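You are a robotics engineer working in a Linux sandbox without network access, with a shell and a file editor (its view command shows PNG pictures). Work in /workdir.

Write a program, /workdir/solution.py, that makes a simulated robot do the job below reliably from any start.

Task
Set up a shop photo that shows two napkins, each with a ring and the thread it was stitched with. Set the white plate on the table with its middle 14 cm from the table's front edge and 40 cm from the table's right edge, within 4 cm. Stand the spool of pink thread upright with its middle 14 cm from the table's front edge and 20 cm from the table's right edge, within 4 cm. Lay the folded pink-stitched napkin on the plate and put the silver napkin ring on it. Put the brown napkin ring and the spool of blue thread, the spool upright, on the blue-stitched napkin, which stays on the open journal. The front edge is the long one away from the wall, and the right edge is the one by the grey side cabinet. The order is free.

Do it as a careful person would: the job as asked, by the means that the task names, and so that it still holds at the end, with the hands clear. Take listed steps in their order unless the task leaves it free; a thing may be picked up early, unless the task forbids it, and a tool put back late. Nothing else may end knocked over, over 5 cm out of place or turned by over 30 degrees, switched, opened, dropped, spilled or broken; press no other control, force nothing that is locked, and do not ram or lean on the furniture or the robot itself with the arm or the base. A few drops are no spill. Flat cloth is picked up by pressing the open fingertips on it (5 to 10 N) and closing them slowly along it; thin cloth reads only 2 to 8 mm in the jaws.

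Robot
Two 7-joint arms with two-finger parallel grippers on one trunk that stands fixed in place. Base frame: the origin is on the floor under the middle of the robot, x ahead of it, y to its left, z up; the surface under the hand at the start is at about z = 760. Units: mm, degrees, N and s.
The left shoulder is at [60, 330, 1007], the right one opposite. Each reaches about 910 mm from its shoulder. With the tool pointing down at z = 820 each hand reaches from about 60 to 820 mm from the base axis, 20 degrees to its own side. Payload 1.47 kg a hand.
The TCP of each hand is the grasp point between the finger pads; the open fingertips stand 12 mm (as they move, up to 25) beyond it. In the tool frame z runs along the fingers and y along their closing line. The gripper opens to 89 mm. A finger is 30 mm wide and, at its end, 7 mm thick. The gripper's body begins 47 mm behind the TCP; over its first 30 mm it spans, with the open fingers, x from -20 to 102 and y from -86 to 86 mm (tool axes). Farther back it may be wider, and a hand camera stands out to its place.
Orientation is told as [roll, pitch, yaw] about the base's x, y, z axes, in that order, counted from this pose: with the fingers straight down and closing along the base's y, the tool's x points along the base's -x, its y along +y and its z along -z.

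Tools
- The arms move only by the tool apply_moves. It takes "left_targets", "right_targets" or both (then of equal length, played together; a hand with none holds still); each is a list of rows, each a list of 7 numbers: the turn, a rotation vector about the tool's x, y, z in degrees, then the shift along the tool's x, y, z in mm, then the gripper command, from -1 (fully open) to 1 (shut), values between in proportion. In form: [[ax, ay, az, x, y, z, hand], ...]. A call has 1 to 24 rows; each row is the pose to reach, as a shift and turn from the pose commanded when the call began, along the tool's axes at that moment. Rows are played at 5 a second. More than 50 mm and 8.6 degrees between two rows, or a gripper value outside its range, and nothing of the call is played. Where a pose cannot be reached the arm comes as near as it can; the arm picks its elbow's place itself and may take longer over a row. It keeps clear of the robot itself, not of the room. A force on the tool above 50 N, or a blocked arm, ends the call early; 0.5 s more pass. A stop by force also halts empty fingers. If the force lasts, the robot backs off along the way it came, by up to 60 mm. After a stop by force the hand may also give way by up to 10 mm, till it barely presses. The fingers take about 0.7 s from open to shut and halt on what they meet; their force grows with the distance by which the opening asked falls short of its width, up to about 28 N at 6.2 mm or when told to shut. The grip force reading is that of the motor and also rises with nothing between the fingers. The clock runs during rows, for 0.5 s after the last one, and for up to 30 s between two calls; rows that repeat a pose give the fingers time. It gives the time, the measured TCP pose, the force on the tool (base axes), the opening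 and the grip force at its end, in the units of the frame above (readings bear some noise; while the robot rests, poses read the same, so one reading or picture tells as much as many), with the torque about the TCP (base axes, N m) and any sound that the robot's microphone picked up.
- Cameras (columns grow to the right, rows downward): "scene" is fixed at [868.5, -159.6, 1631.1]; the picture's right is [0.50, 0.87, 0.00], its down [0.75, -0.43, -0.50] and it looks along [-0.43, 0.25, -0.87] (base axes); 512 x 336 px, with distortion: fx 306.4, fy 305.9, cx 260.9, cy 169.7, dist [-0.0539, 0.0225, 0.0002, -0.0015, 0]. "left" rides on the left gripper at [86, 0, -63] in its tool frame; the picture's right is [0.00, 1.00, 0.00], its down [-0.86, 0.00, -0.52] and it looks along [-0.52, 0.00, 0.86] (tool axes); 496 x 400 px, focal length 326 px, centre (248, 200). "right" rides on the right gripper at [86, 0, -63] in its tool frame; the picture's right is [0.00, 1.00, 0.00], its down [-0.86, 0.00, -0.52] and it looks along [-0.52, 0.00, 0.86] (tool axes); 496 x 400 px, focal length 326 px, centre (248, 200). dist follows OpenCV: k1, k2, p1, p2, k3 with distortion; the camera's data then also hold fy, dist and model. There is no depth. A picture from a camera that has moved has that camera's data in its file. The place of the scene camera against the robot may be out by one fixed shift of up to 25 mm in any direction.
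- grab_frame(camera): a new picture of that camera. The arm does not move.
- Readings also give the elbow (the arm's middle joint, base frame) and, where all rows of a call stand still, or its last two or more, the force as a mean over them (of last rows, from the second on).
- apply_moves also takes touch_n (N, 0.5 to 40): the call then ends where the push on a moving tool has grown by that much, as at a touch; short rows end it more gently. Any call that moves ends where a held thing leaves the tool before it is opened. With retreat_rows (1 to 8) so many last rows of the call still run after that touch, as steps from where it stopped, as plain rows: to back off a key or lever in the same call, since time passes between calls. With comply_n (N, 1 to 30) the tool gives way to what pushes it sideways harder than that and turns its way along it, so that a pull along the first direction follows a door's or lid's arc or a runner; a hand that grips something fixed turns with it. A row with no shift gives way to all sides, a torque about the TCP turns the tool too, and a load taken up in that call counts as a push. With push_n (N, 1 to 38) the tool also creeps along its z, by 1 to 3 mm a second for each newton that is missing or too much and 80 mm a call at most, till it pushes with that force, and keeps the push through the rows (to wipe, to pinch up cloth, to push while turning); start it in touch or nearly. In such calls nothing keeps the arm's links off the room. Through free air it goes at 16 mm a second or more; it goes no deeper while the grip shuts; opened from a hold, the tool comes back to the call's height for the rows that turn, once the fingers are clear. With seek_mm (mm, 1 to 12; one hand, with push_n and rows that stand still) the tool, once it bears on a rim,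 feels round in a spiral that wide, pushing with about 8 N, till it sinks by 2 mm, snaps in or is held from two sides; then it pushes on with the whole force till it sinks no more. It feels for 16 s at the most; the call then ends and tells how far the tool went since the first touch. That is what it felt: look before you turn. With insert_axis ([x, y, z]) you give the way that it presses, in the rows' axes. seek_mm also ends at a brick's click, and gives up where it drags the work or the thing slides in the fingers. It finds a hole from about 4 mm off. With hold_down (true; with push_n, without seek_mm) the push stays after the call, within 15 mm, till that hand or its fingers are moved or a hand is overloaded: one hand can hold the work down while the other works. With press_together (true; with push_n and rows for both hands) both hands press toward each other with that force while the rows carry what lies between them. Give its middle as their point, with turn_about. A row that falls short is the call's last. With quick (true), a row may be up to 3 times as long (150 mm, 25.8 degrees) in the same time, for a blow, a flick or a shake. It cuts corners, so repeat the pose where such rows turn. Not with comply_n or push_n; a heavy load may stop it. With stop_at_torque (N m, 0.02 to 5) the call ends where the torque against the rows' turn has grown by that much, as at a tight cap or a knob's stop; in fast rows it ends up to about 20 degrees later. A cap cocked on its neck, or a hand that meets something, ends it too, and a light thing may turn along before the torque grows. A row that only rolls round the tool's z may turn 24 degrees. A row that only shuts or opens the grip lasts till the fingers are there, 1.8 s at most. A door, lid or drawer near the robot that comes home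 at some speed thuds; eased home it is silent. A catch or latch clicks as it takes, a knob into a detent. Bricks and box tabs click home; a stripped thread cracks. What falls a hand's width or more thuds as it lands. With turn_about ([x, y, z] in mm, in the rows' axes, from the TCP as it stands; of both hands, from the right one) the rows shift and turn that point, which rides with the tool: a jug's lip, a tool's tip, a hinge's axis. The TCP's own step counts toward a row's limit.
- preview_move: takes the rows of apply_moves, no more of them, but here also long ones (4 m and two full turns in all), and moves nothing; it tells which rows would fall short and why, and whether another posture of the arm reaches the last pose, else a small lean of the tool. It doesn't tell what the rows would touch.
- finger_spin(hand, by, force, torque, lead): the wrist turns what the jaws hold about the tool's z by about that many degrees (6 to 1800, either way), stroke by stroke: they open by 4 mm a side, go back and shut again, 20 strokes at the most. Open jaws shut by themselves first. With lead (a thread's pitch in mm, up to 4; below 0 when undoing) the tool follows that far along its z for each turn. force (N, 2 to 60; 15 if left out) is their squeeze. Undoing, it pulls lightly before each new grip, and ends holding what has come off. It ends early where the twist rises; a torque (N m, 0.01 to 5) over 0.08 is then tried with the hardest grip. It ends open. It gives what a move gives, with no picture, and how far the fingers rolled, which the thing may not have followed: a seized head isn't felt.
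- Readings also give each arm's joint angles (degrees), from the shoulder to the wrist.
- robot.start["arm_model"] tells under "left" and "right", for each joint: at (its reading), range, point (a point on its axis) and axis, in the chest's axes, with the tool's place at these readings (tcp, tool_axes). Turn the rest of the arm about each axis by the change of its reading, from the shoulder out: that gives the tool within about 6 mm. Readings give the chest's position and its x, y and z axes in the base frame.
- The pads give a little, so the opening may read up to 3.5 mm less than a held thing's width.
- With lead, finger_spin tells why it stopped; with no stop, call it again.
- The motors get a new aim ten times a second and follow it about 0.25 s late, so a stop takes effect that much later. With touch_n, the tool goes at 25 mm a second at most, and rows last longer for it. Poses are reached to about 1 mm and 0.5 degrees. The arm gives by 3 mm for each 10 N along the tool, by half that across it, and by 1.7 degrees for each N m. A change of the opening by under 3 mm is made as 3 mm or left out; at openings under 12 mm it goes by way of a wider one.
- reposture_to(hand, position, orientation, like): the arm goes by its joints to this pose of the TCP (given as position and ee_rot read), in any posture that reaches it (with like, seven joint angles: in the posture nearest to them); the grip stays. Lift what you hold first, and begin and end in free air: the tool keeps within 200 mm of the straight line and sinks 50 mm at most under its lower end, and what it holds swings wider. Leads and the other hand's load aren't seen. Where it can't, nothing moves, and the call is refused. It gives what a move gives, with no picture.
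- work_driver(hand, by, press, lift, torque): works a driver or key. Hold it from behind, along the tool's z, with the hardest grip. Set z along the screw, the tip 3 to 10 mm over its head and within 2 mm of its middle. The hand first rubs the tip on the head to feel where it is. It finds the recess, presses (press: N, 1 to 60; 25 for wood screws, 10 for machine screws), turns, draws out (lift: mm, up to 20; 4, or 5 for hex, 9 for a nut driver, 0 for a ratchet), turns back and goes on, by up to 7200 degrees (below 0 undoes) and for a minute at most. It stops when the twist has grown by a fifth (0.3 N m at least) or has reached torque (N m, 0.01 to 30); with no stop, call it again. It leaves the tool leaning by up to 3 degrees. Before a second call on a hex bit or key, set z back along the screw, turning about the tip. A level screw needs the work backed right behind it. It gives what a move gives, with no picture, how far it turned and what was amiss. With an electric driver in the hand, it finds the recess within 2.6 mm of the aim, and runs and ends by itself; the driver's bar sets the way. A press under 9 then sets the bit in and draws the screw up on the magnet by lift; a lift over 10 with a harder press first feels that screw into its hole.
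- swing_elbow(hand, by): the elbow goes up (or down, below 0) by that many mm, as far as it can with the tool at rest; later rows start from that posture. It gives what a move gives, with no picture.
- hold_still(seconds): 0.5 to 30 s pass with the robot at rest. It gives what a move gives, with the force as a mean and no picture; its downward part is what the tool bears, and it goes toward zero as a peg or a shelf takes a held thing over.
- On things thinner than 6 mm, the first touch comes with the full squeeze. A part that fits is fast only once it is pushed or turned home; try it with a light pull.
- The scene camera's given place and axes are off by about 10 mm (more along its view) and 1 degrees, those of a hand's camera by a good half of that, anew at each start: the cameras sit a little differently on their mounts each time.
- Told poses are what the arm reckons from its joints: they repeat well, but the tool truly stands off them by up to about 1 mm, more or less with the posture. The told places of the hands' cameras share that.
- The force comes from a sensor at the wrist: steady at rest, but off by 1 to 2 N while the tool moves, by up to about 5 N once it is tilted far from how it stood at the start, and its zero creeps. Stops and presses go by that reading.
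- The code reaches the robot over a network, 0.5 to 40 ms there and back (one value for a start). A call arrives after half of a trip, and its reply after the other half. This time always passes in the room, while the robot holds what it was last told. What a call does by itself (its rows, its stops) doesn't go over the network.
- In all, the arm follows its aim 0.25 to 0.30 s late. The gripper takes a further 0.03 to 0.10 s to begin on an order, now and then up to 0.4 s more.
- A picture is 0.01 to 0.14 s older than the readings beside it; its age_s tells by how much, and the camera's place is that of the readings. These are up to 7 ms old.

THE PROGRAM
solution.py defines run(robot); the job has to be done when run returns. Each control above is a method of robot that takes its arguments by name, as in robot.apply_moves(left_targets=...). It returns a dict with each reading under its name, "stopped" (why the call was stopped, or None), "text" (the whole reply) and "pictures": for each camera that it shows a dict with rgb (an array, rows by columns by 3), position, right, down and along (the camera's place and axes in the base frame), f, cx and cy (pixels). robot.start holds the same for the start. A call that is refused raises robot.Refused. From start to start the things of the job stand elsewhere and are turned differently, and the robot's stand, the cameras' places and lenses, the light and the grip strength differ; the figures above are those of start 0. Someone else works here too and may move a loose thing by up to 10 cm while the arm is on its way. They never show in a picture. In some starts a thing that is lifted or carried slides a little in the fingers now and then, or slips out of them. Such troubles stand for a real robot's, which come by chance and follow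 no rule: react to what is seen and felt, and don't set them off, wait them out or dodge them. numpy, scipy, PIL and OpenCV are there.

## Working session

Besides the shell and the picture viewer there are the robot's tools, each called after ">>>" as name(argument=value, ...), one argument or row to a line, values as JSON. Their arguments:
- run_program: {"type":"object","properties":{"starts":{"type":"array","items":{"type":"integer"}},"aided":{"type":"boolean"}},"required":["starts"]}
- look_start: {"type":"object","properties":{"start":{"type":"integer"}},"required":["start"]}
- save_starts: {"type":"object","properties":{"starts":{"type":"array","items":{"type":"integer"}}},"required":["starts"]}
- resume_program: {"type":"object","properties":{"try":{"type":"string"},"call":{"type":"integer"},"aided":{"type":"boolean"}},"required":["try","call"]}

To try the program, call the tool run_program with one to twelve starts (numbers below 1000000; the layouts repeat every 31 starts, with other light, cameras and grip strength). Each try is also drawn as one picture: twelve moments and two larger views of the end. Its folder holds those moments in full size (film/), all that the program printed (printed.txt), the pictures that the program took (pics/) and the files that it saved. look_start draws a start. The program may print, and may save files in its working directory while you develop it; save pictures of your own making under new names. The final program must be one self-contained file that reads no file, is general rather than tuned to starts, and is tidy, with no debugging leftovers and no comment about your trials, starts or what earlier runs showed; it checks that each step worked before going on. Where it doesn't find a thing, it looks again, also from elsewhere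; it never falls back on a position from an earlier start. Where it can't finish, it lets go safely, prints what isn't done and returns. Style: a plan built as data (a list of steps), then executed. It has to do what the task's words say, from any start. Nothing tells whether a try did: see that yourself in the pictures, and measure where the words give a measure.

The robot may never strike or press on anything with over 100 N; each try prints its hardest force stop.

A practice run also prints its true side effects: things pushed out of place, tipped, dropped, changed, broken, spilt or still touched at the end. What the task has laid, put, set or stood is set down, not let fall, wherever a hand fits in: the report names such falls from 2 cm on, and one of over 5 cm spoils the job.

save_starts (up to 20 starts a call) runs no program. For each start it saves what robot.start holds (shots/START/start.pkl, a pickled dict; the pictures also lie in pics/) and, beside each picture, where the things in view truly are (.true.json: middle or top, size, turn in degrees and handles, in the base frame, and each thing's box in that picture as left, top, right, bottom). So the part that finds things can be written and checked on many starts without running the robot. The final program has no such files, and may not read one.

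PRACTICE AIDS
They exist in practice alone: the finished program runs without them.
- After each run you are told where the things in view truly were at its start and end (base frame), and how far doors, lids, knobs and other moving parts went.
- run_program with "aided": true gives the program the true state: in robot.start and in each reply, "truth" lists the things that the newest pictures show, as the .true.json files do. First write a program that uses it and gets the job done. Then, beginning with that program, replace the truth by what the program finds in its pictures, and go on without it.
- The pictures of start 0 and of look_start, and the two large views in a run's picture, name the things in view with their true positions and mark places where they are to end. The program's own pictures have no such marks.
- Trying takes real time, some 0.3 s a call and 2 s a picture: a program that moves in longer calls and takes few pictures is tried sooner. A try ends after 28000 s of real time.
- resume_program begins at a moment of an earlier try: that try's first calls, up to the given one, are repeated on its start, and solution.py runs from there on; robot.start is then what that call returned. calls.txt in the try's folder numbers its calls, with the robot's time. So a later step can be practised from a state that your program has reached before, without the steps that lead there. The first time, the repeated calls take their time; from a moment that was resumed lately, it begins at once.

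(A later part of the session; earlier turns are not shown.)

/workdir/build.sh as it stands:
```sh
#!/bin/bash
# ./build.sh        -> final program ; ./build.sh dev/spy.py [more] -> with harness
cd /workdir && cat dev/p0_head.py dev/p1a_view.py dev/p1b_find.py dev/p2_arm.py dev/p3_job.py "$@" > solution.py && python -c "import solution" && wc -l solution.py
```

>>> run_program(
  starts=[102],
  aided=true,
)

```text
start 102: the program ran to its end; ended at 336 s after 219 calls; force stops 0; side effects: none; picture: runs/035_start102/film.png
truly, at the start (base frame, mm): white plate middle [316.0, 251.0, 768.0], turned 153.0 degrees; table front strip top [345.0, 530.0, 760.0], turned -90.0 degrees; thread spool middle [540.0, -190.0, 783.0], turned -90.0 degrees; thread spool middle [593.0, -182.0, 783.0], turned 119.0 degrees; blue stitched napkin middle [766.0, 43.0, 785.0], its own corners [[850.0, 18.0, 783.0], [848.0, 24.0, 785.0], [844.0, 21.0, 786.0], [845.0, 19.0, 786.0]], 27% lying open; napkin ring middle [464.0, -142.0, 774.0], turned 34.0 degrees; pink stitched napkin middle [345.0, 410.0, 762.0], its own corners [[258.0, 408.0, 761.0], [261.0, 404.0, 762.0], [263.0, 408.0, 763.0], [262.0, 411.0, 763.0]], 27% lying open; napkin ring middle [291.0, -153.0, 774.0], turned -117.0 degrees; left clip lever middle [562.0, 348.0, 788.0], turned to -1.4 degrees (shut -29.0, open 20.0); right clip lever middle [564.0, -30.0, 788.0], turned to -1.3 degrees (shut -29.0, open 20.0); binder clip middle [549.0, 356.0, 780.0], turned -123.0 degrees; binder clip middle [552.0, -39.0, 780.0], turned -52.0 degrees; napkin box lid middle [700.0, 293.0, 808.0], turned to -0.0 degrees (shut 0.0, open 150.0); clear napkin box middle [704.0, 294.0, 795.0],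 turned -76.0 degrees; red stitched napkin middle [704.0, 295.0, 786.0], its own corners [[630.0, 339.0, 786.0], [630.0, 336.0, 786.0], [634.0, 337.0, 788.0], [634.0, 340.0, 788.0]], 27% lying open; art journal middle [719.0, 66.0, 775.0], turned -90.0 degrees
truly, at the end (base frame, mm): white plate middle [354.0, 153.0, 768.0], turned 151.0 degrees; table front strip top [345.0, 530.0, 760.0], turned -90.0 degrees; thread spool middle [540.0, -190.0, 783.0], turned -90.0 degrees; thread spool middle [593.0, -182.0, 783.0], turned 119.0 degrees; blue stitched napkin middle [766.0, 43.0, 785.0], its own corners [[850.0, 18.0, 783.0], [848.0, 24.0, 785.0], [844.0, 21.0, 786.0], [845.0, 19.0, 786.0]], 27% lying open; napkin ring middle [464.0, -142.0, 774.0], turned 34.0 degrees; pink stitched napkin middle [325.0, 394.0, 762.0], its own corners [[245.0, 360.0, 761.0], [249.0, 358.0, 762.0], [251.0, 359.0, 763.0], [250.0, 360.0, 763.0]], 27% lying open; napkin ring middle [291.0, -153.0, 774.0], turned -117.0 degrees; left clip lever middle [562.0, 348.0, 788.0], turned to -1.4 degrees (shut -29.0, open 20.0); binder clip middle [549.0, 356.0, 780.0], turned -123.0 degrees; ink pencil middle [688.0, 477.0, 768.0], turned -90.0 degrees; ink pencil middle [690.0, 488.0, 768.0], turned -90.0 degrees; ink pencil middle [687.0, 498.0, 768.0], turned -90.0 degrees; napkin box lid middle [700.0, 293.0, 808.0], turned to -0.0 degrees (shut 0.0, open 150.0); ink pencil middle [688.0, 509.0, 768.0], turned -90.0 degrees; ink pencil middle [690.0, 519.0, 768.0], turned -90.0 degrees
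truly, parts that move: left clip lever turns from -29 (shut) to 20 (open) degrees: -1.4 at the start, -1.4 to -1.4 on the way, -1.4 at the end; right clip lever turns from -29 (shut) to 20 (open) degrees: -1.3 at the start, -1.3 to -1.3 on the way, -1.3 at the end; napkin box lid turns from 0 (shut) to 150 (open) degrees: -0 at the start, -0 to -0 on the way, -0 at the end; journal cover turns from 180 (shut) to 0 (open) degrees: -0 at the start, -0 to -0 on the way, -0 at the end; basket handle turns from 0 (shut) to 180 (open) degrees: -0 at the start, -0 to -0 on the way, -0 at the end
140 400 (True, True) [357.0, 149.0, 768.0] [342.0, 336.0, 762.0] 771.0 123.3
120 505 (True, True) [336.0, 259.0, 769.0] [325.0, 393.0, 762.0] 767.0 157.6
140 400 (True, True) [353.0, 151.0, 768.0] [326.0, 392.0, 762.0] 767.0 185.0
150 505 (True, True) [362.0, 258.0, 768.0] [325.0, 394.0, 762.0] 768.0 227.1
140 400 (True, True) [357.0, 152.0, 768.0] [325.0, 394.0, 762.0] 767.0 256.1
100 300 (True, True) [315.0, 51.0, 768.0] [325.0, 394.0, 762.0] 767.0 296.8
140 400 (True, True) [354.0, 153.0, 768.0] [325.0, 394.0, 762.0] 767.0 336.3
```

```bash
cd /workdir && mv runs/035_* old/; ./build.sh dev/spy.py; for r in 031_start25 031_start16; do grep -E "^[0-9.]+ stand:pink" runs/$r/log.txt | cut -c1-130 | sed -n 3,16p; done
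```

```text
1295 solution.py
224.9 stand:pink right [612.8, -151.3, 851.4] F [0.1, -0.1, 0.1] w 48.3 0.0  
227.9 stand:pink right [611.8, -153.4, 798.8] F [0.0, 0.1, 0.2] w 48.3 0.1  
229.4 stand:pink right [611.7, -153.3, 798.9] F [-0.3, 0.3, 0.3] w 27.2 6.6  
230.6 stand:pink right [611.7, -153.3, 798.9] F [-0.2, 0.3, 0.2] w 27.2 26.2  
232.0 stand:pink right [611.8, -152.9, 820.8] F [-0.3, 0.4, -0.2] w 27.2 26.7  
236.6 stand:pink right [399.5, -0.1, 820.5] F [-0.1, 0.4, 0.3] w 27.5 27.8  
237.8 stand:pink right [400.0, -0.1, 816.4] F [-0.2, 0.1, 0.5] w 27.5 27.5 stopped in row 4 (right hand): the force on the tool ch
238.8 stand:pink right [399.5, 0.7, 816.3] F [0.0, -0.1, 2.7] w 27.5 27.4  
240.3 stand:pink right [399.3, 0.5, 815.0] F [-0.4, 0.0, 0.1] w 41.3 0.1  
242.1 stand:pink right [399.1, 1.0, 867.3] F [-0.4, 0.4, 0.2] w 41.3 0.1  
266.4 stand:pink right [652.4, -204.9, 895.0] F [0.5, -0.5, 0.1] w 47.6 0.1  
267.6 stand:pink right [652.1, -204.5, 850.5] F [0.9, -0.4, 0.2] w 47.6 0.0  
269.1 stand:pink right [652.7, -204.8, 851.6] F [1.0, -0.5, 0.2] w 47.6 0.0  
272.0 stand:pink right [652.7, -204.8, 798.3] F [0.8, -0.1, 0.1] w 47.6 0.1  
273.6 stand:pink right [652.7, -204.8, 798.3] F [0.6, 0.1, 0.2] w 27.2 9.6  
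274.8 stand:pink right [652.7, -204.9, 798.3] F [0.6, 0.0, 0.1] w 27.2 26.5  
276.1 stand:pink right [652.6, -204.8, 821.0] F [0.7, -0.5, -0.3] w 27.2 26.4  
281.1 stand:pink right [403.8, -50.4, 819.4] F [0.8, -0.5, -0.5] w 27.2 26.6  
282.8 stand:pink right [404.7, -49.7, 806.7] F [0.7, -0.5, 0.0] w 27.2 26.3  
283.8 stand:pink right [403.7, -50.6, 806.0] F [0.8, -0.2, -0.1] w 27.2 26.3  
284.7 stand:pink right [403.7, -50.4, 803.7] F [0.8, -0.5, 0.1] w 27.2 26.4  
285.7 stand:pink right [403.8, -50.5, 803.7] F [0.7, -0.4, -0.1] w 27.2 26.9  
286.6 stand:pink right [403.7, -50.5, 801.5] F [0.6, -0.3, -0.1] w 27.2 26.0  
287.6 stand:pink right [403.7, -50.5, 801.5] F [0.7, -0.2, -0.2] w 27.2 26.5  
```

>>> run_program(
  starts=[133,106,107,108,109,110],
  aided=true,
)

```text
start 133: the program ran to its end; ended at 394 s after 277 calls; force stops 0; side effects: none; picture: runs/036_start133/film.png
truly, at the start (base frame, mm): white plate middle [316.0, 251.0, 768.0], turned 153.0 degrees; table front strip top [345.0, 530.0, 760.0], turned -90.0 degrees; thread spool middle [540.0, -190.0, 783.0], turned -90.0 degrees; thread spool middle [593.0, -182.0, 783.0], turned 119.0 degrees; blue stitched napkin middle [766.0, 43.0, 785.0], its own corners [[850.0, 18.0, 783.0], [848.0, 24.0, 785.0], [844.0, 21.0, 786.0], [845.0, 19.0, 786.0]], 27% lying open; napkin ring middle [464.0, -142.0, 774.0], turned 34.0 degrees; pink stitched napkin middle [345.0, 410.0, 762.0], its own corners [[258.0, 408.0, 761.0], [261.0, 404.0, 762.0], [263.0, 408.0, 763.0], [262.0, 411.0, 763.0]], 27% lying open; napkin ring middle [291.0, -153.0, 774.0], turned -117.0 degrees; right clip lever middle [564.0, -30.0, 788.0], turned to -1.3 degrees (shut -29.0, open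 20.0); binder clip middle [552.0, -39.0, 780.0], turned -52.0 degrees; left clip lever middle [562.0, 348.0, 788.0], turned to -1.4 degrees (shut -29.0, open 20.0); binder clip middle [549.0, 356.0, 780.0], turned -123.0 degrees; napkin box lid middle [700.0, 293.0, 808.0], turned to -0.0 degrees (shut 0.0, open 150.0); clear napkin box middle [704.0, 294.0, 795.0], turned -76.0 degrees; red stitched napkin middle [704.0, 295.0, 786.0], its own corners [[630.0, 339.0, 786.0], [630.0, 336.0, 786.0], [634.0, 337.0, 788.0], [634.0, 340.0, 788.0]], 27% lying open; journal cover middle [720.0, 275.0, 776.0], turned to -0.0 degrees (shut 180.0, open 0.0)
truly, at the end (base frame, mm): white plate middle [353.0, 150.0, 768.0], turned 152.0 degrees; table front strip top [345.0, 530.0, 760.0], turned -90.0 degrees; thread spool middle [353.0, -47.0, 781.0], turned -62.0 degrees; thread spool middle [754.0, 10.0, 807.0], turned 143.0 degrees; blue stitched napkin middle [766.0, 43.0, 785.0], its own corners [[850.0, 18.0, 783.0], [848.0, 24.0, 785.0], [844.0, 21.0, 786.0], [845.0, 19.0, 786.0]], 27% lying open; napkin ring middle [769.0, 69.0, 799.0], turned 62.0 degrees; pink stitched napkin middle [351.0, 148.0, 769.0], its own corners [[271.0, 132.0, 775.0], [273.0, 128.0, 775.0], [275.0, 131.0, 775.0], [273.0, 132.0, 778.0]], 26% lying open; napkin ring middle [352.0, 149.0, 782.0], turned -81.0 degrees
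truly, parts that move: right clip lever turns from -29 (shut) to 20 (open) degrees: -1.3 at the start, -1.3 to -1.3 on the way, -1.3 at the end; left clip lever turns from -29 (shut) to 20 (open) degrees: -1.4 at the start, -1.4 to -1.4 on the way, -1.4 at the end; napkin box lid turns from 0 (shut) to 150 (open) degrees: -0 at the start, -0 to -0 on the way, -0 at the end; journal cover turns from 180 (shut) to 0 (open) degrees: -0 at the start, -0 to -0 on the way, -0 at the end; basket handle turns from 0 (shut) to 180 (open) degrees: -0 at the start, -0 to -0 on the way, -0 at the end
Everything is in its place.
clock 393.8 pics 62

start 106: the program ran to its end; ended at 383 s after 276 calls; force stops 0; side effects: none; picture: runs/036_start106/film.png
truly, at the start (base frame, mm): white plate middle [349.0, 85.0, 768.0], turned 85.0 degrees; table front strip top [345.0, 580.0, 760.0], turned -90.0 degrees; thread spool middle [601.0, -155.0, 783.0], turned 127.0 degrees; thread spool middle [731.0, -144.0, 783.0], turned -106.0 degrees; blue stitched napkin middle [766.0, 93.0, 785.0], its own corners [[850.0, 68.0, 783.0], [848.0, 74.0, 785.0], [844.0, 71.0, 786.0], [845.0, 69.0, 786.0]], 27% lying open; napkin ring middle [443.0, -100.0, 774.0], turned -73.0 degrees; pink stitched napkin middle [345.0, 460.0, 762.0], its own corners [[258.0, 460.0, 761.0], [261.0, 455.0, 762.0], [263.0, 458.0, 763.0], [262.0, 461.0, 763.0]], 27% lying open; napkin ring middle [231.0, -140.0, 774.0], turned -90.0 degrees; left clip lever middle [562.0, 398.0, 788.0], turned to -1.4 degrees (shut -29.0, open 20.0); binder clip middle [549.0, 406.0, 780.0], turned -123.0 degrees; right clip lever middle [564.0, 20.0, 788.0], turned to -1.3 degrees (shut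 -29.0, open 20.0); binder clip middle [552.0, 11.0, 780.0], turned -52.0 degrees; napkin box lid middle [700.0, 343.0, 808.0], turned to -0.0 degrees (shut 0.0, open 150.0); clear napkin box middle [704.0, 344.0, 795.0], turned -76.0 degrees; red stitched napkin middle [704.0, 345.0, 786.0], its own corners [[630.0, 389.0, 786.0], [630.0, 386.0, 786.0], [634.0, 387.0, 788.0], [634.0, 390.0, 788.0]], 27% lying open; art journal middle [719.0, 116.0, 775.0], turned -90.0 degrees
truly, at the end (base frame, mm): white plate middle [349.0, 205.0, 768.0], turned 84.0 degrees; table front strip top [345.0, 580.0, 760.0], turned -90.0 degrees; thread spool middle [351.0, 2.0, 781.0], turned 124.0 degrees; thread spool middle [755.0, 60.0, 807.0], turned -92.0 degrees; blue stitched napkin middle [766.0, 93.0, 785.0], its own corners [[850.0, 68.0, 783.0], [848.0, 74.0, 785.0], [844.0, 71.0, 786.0], [845.0, 69.0, 786.0]], 27% lying open; napkin ring middle [770.0, 122.0, 799.0], turned -35.0 degrees; pink stitched napkin middle [346.0, 205.0, 768.0], its own corners [[264.0, 203.0, 775.0], [266.0, 198.0, 775.0], [269.0, 204.0, 775.0], [265.0, 204.0, 777.0]], 26% lying open; napkin ring middle [346.0, 205.0, 782.0], turned -42.0 degrees; left clip lever middle [562.0, 398.0, 788.0], turned to -1.4 degrees (shut -29.0, open 20.0); binder clip middle [549.0, 406.0, 780.0], turned -123.0 degrees
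truly, parts that move: left clip lever turns from -29 (shut) to 20 (open) degrees: -1.4 at the start, -1.4 to -1.4 on the way, -1.4 at the end; right clip lever turns from -29 (shut) to 20 (open) degrees: -1.3 at the start, -1.3 to -1.3 on the way, -1.3 at the end; napkin box lid turns from 0 (shut) to 150 (open) degrees: -0 at the start, -0 to -0 on the way, -0 at the end; journal cover turns from 180 (shut) to 0 (open) degrees: -0 at the start, -0 to -0 on the way, -0 at the end; basket handle turns from 0 (shut) to 180 (open) degrees: -0 at the start, -0 to -0 on the way, -0 at the end
Setback with the pink spool: the pink spool is not seen where it was
Everything is in its place.
clock 383.0 pics 62

start 107: the program ran to its end; ended at 421 s after 291 calls; force stops 0; side effects: none; picture: runs/036_start107/film.png
truly, at the start (base frame, mm): white plate middle [318.0, 33.0, 768.0], turned 2.0 degrees; thread spool middle [546.0, -158.0, 783.0], turned -91.0 degrees; thread spool middle [762.0, -137.0, 783.0], turned -139.0 degrees; blue stitched napkin middle [766.0, 93.0, 785.0], its own corners [[850.0, 68.0, 783.0], [848.0, 74.0, 785.0], [844.0, 71.0, 786.0], [845.0, 69.0, 786.0]], 27% lying open; napkin ring middle [392.0, -130.0, 774.0], turned 156.0 degrees; pink stitched napkin middle [345.0, 460.0, 762.0], its own corners [[258.0, 460.0, 761.0], [261.0, 455.0, 762.0], [263.0, 458.0, 763.0], [262.0, 461.0, 763.0]], 27% lying open; napkin ring middle [307.0, -144.0, 774.0], turned -138.0 degrees; right clip lever middle [564.0, 20.0, 788.0], turned to -1.3 degrees (shut -29.0, open 20.0); binder clip middle [552.0, 11.0, 780.0], turned -52.0 degrees; left clip lever middle [562.0, 398.0, 788.0], turned to -1.4 degrees (shut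 -29.0, open 20.0); stained plastic board middle [727.0, 79.0, 767.0], turned -90.0 degrees; binder clip middle [549.0, 406.0, 780.0], turned -123.0 degrees
truly, at the end (base frame, mm): white plate middle [352.0, 201.0, 768.0], turned 2.0 degrees; thread spool middle [353.0, 3.0, 781.0], turned -61.0 degrees; thread spool middle [756.0, 56.0, 807.0], turned -125.0 degrees; blue stitched napkin middle [766.0, 93.0, 785.0], its own corners [[850.0, 68.0, 783.0], [848.0, 74.0, 785.0], [844.0, 71.0, 786.0], [845.0, 69.0, 786.0]], 27% lying open; napkin ring middle [771.0, 120.0, 799.0], turned -166.0 degrees; pink stitched napkin middle [350.0, 201.0, 768.0], its own corners [[270.0, 200.0, 774.0], [272.0, 194.0, 774.0], [273.0, 200.0, 774.0], [268.0, 201.0, 776.0]], 26% lying open; napkin ring middle [348.0, 202.0, 782.0], turned -117.0 degrees; left clip lever middle [562.0, 398.0, 788.0], turned to -1.4 degrees (shut -29.0, open 20.0); binder clip middle [549.0, 406.0, 780.0], turned -123.0 degrees
truly, parts that move: right clip lever turns from -29 (shut) to 20 (open) degrees: -1.3 at the start, -1.3 to -1.3 on the way, -1.3 at the end; left clip lever turns from -29 (shut) to 20 (open) degrees: -1.4 at the start, -1.4 to -1.4 on the way, -1.4 at the end; napkin box lid turns from 0 (shut) to 150 (open) degrees: -0 at the start, -0 to -0 on the way, -0 at the end; journal cover turns from 180 (shut) to 0 (open) degrees: -0 at the start, -0 to -0 on the way, -0 at the end; basket handle turns from 0 (shut) to 180 (open) degrees: -0 at the start, -0 to -0 on the way, -0 at the end
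Everything is in its place.
clock 421.2 pics 63

start 108: the program ran to its end; ended at 390 s after 269 calls; force stops 0; side effects: none; picture: runs/036_start108/film.png
truly, at the start (base frame, mm): white plate middle [442.0, 91.0, 768.0], turned 28.0 degrees; table front strip top [445.0, 580.0, 760.0], turned -90.0 degrees; thread spool middle [610.0, -136.0, 783.0], turned -18.0 degrees; thread spool middle [701.0, -144.0, 783.0], turned 151.0 degrees; blue stitched napkin middle [866.0, 93.0, 785.0], its own corners [[950.0, 68.0, 783.0], [948.0, 74.0, 785.0], [944.0, 71.0, 786.0], [945.0, 69.0, 786.0]], 27% lying open; napkin ring middle [551.0, -111.0, 774.0], turned -108.0 degrees; pink stitched napkin middle [445.0, 460.0, 762.0], its own corners [[358.0, 460.0, 761.0], [361.0, 455.0, 762.0], [363.0, 458.0, 763.0], [362.0, 461.0, 763.0]], 27% lying open; napkin ring middle [426.0, -147.0, 774.0], turned 86.0 degrees; right clip lever middle [664.0, 20.0, 788.0], turned to -1.3 degrees (shut -29.0, open 20.0); binder clip middle [652.0, 11.0, 780.0], turned -52.0 degrees; left clip lever middle [662.0, 398.0, 788.0], turned to -1.4 degrees (shut -29.0, open 20.0); binder clip middle [649.0, 406.0, 780.0], turned -123.0 degrees
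truly, at the end (base frame, mm): white plate middle [452.0, 202.0, 768.0], turned 29.0 degrees; table front strip top [445.0, 580.0, 760.0], turned -90.0 degrees; thread spool middle [453.0, 1.0, 781.0], turned 3.0 degrees; thread spool middle [858.0, 58.0, 807.0], turned 170.0 degrees; blue stitched napkin middle [866.0, 93.0, 785.0], its own corners [[950.0, 68.0, 783.0], [948.0, 74.0, 785.0], [944.0, 71.0, 786.0], [945.0, 69.0, 786.0]], 27% lying open; napkin ring middle [871.0, 121.0, 799.0], turned -82.0 degrees; pink stitched napkin middle [452.0, 202.0, 768.0], its own corners [[370.0, 201.0, 774.0], [372.0, 197.0, 774.0], [374.0, 201.0, 774.0], [372.0, 202.0, 776.0]], 26% lying open; napkin ring middle [453.0, 201.0, 782.0], turned 119.0 degrees
truly, parts that move: right clip lever turns from -29 (shut) to 20 (open) degrees: -1.3 at the start, -1.3 to -1.3 on the way, -1.3 at the end; left clip lever turns from -29 (shut) to 20 (open) degrees: -1.4 at the start, -1.4 to -1.4 on the way, -1.4 at the end; napkin box lid turns from 0 (shut) to 150 (open) degrees: -0 at the start, -0 to -0 on the way, -0 at the end; journal cover turns from 180 (shut) to 0 (open) degrees: -0 at the start, -0 to -0 on the way, -0 at the end; basket handle turns from 0 (shut) to 180 (open) degrees: -0 at the start, -0 to -0 on the way, -0 at the end
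Everything is in its place.
clock 390.1 pics 59

start 109: the program ran to its end; ended at 361 s after 249 calls; force stops 0; side effects: none; picture: runs/036_start109/film.png
truly, at the start (base frame, mm): white plate middle [371.0, 249.0, 768.0], turned -18.0 degrees; thread spool middle [652.0, -204.0, 783.0], turned -20.0 degrees; thread spool middle [780.0, -191.0, 783.0], turned -137.0 degrees; blue stitched napkin middle [816.0, 44.0, 785.0], its own corners [[900.0, 19.0, 783.0], [898.0, 24.0, 785.0], [894.0, 22.0, 786.0], [895.0, 19.0, 786.0]], 27% lying open; napkin ring middle [466.0, -170.0, 774.0], turned -47.0 degrees; pink stitched napkin middle [395.0, 410.0, 763.0], its own corners [[308.0, 409.0, 761.0], [310.0, 405.0, 762.0], [313.0, 408.0, 763.0], [312.0, 411.0, 763.0]], 27% lying open; napkin ring middle [317.0, -110.0, 774.0], turned 3.0 degrees; left clip lever middle [612.0, 348.0, 788.0], turned to -1.4 degrees (shut -29.0, open 20.0); binder clip middle [599.0, 356.0, 780.0], turned -123.0 degrees; right clip lever middle [614.0, -30.0, 788.0], turned to -1.3 degrees (shut -29.0, open 20.0); binder clip middle [602.0, -39.0, 780.0], turned -52.0 degrees; napkin box lid middle [750.0, 294.0, 808.0], turned to -0.0 degrees (shut 0.0, open 150.0); red stitched napkin middle [754.0, 295.0, 786.0], its own corners [[680.0, 340.0, 786.0], [679.0, 336.0, 786.0], [684.0, 337.0, 788.0], [684.0, 340.0, 788.0]], 27% lying open; clear napkin box middle [754.0, 295.0, 795.0], turned -76.0 degrees; basket handle middle [937.0, -216.0, 835.0], turned to -0.0 degrees (shut 0.0, open 180.0); journal cover middle [770.0, 275.0, 776.0], turned to -0.0 degrees (shut 180.0, open 0.0)
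truly, at the end (base frame, mm): white plate middle [404.0, 152.0, 768.0], turned -18.0 degrees; thread spool middle [406.0, -47.0, 781.0], turned 12.0 degrees; thread spool middle [806.0, 11.0, 807.0], turned -110.0 degrees; blue stitched napkin middle [816.0, 44.0, 785.0], its own corners [[900.0, 19.0, 783.0], [898.0, 24.0, 785.0], [894.0, 22.0, 786.0], [895.0, 19.0, 786.0]], 27% lying open; napkin ring middle [821.0, 70.0, 799.0], turned -15.0 degrees; pink stitched napkin middle [405.0, 152.0, 768.0], its own corners [[321.0, 150.0, 773.0], [322.0, 146.0, 774.0], [326.0, 151.0, 774.0], [324.0, 152.0, 775.0]], 26% lying open; napkin ring middle [405.0, 150.0, 782.0], turned 35.0 degrees
truly, parts that move: left clip lever turns from -29 (shut) to 20 (open) degrees: -1.4 at the start, -1.4 to -1.4 on the way, -1.4 at the end; right clip lever turns from -29 (shut) to 20 (open) degrees: -1.3 at the start, -1.3 to -1.3 on the way, -1.3 at the end; napkin box lid turns from 0 (shut) to 150 (open) degrees: -0 at the start, -0 to -0 on the way, -0 at the end; basket handle turns from 0 (shut) to 180 (open) degrees: -0 at the start, -0 to -0 on the way, -0 at the end; journal cover turns from 180 (shut) to 0 (open) degrees: -0 at the start, -0 to -0 on the way, -0 at the end
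Everything is in its place.
clock 361.3 pics 59

start 110: the program ran to its end; ended at 363 s after 260 calls; force stops 0; side effects: none; picture: runs/036_start110/film.png
truly, at the start (base frame, mm): white plate middle [406.0, 33.0, 768.0], turned 158.0 degrees; table front strip top [395.0, 530.0, 760.0], turned -90.0 degrees; thread spool middle [672.0, -186.0, 783.0], turned -51.0 degrees; thread spool middle [818.0, -175.0, 783.0], turned 58.0 degrees; blue stitched napkin middle [816.0, 43.0, 785.0], its own corners [[900.0, 18.0, 783.0], [898.0, 24.0, 785.0], [894.0, 21.0, 786.0], [895.0, 19.0, 786.0]], 27% lying open; napkin ring middle [393.0, -170.0, 774.0], turned 147.0 degrees; pink stitched napkin middle [395.0, 410.0, 762.0], its own corners [[308.0, 410.0, 761.0], [311.0, 405.0, 762.0], [313.0, 408.0, 763.0], [312.0, 411.0, 763.0]], 27% lying open; napkin ring middle [287.0, -185.0, 774.0], turned 71.0 degrees; right clip lever middle [614.0, -30.0, 788.0], turned to -1.3 degrees (shut -29.0, open 20.0); binder clip middle [602.0, -39.0, 780.0], turned -52.0 degrees; left clip lever middle [612.0, 348.0, 788.0], turned to -1.4 degrees (shut -29.0, open 20.0); binder clip middle [599.0, 356.0, 780.0], turned -123.0 degrees; napkin box lid middle [750.0, 293.0, 808.0], turned to -0.0 degrees (shut 0.0, open 150.0); red stitched napkin middle [754.0, 295.0, 786.0], its own corners [[680.0, 339.0, 786.0], [680.0, 336.0, 786.0], [684.0, 337.0, 788.0], [684.0, 340.0, 788.0]], 27% lying open; clear napkin box middle [754.0, 294.0, 795.0], turned -76.0 degrees
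truly, at the end (base frame, mm): white plate middle [402.0, 150.0, 768.0], turned 159.0 degrees; table front strip top [395.0, 530.0, 760.0], turned -90.0 degrees; thread spool middle [401.0, -49.0, 781.0], turned -25.0 degrees; thread spool middle [806.0, 6.0, 807.0], turned 86.0 degrees; blue stitched napkin middle [816.0, 43.0, 785.0], its own corners [[900.0, 18.0, 783.0], [898.0, 24.0, 785.0], [894.0, 21.0, 786.0], [895.0, 19.0, 786.0]], 27% lying open; napkin ring middle [824.0, 69.0, 799.0], turned -177.0 degrees; pink stitched napkin middle [402.0, 150.0, 768.0], its own corners [[321.0, 149.0, 773.0], [321.0, 146.0, 774.0], [323.0, 149.0, 774.0], [320.0, 151.0, 776.0]], 26% lying open; napkin ring middle [401.0, 149.0, 782.0], turned 107.0 degrees
truly, parts that move: right clip lever turns from -29 (shut) to 20 (open) degrees: -1.3 at the start, -1.3 to -1.3 on the way, -1.3 at the end; left clip lever turns from -29 (shut) to 20 (open) degrees: -1.4 at the start, -1.4 to -1.4 on the way, -1.4 at the end; napkin box lid turns from 0 (shut) to 150 (open) degrees: -0 at the start, -0 to -0 on the way, -0 at the end; journal cover turns from 180 (shut) to 0 (open) degrees: -0 at the start, -0 to -0 on the way, -0 at the end; basket handle turns from 0 (shut) to 180 (open) degrees: -0 at the start, -0 to -0 on the way, -0 at the end
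Everything is in its place.
clock 363.2 pics 59
```

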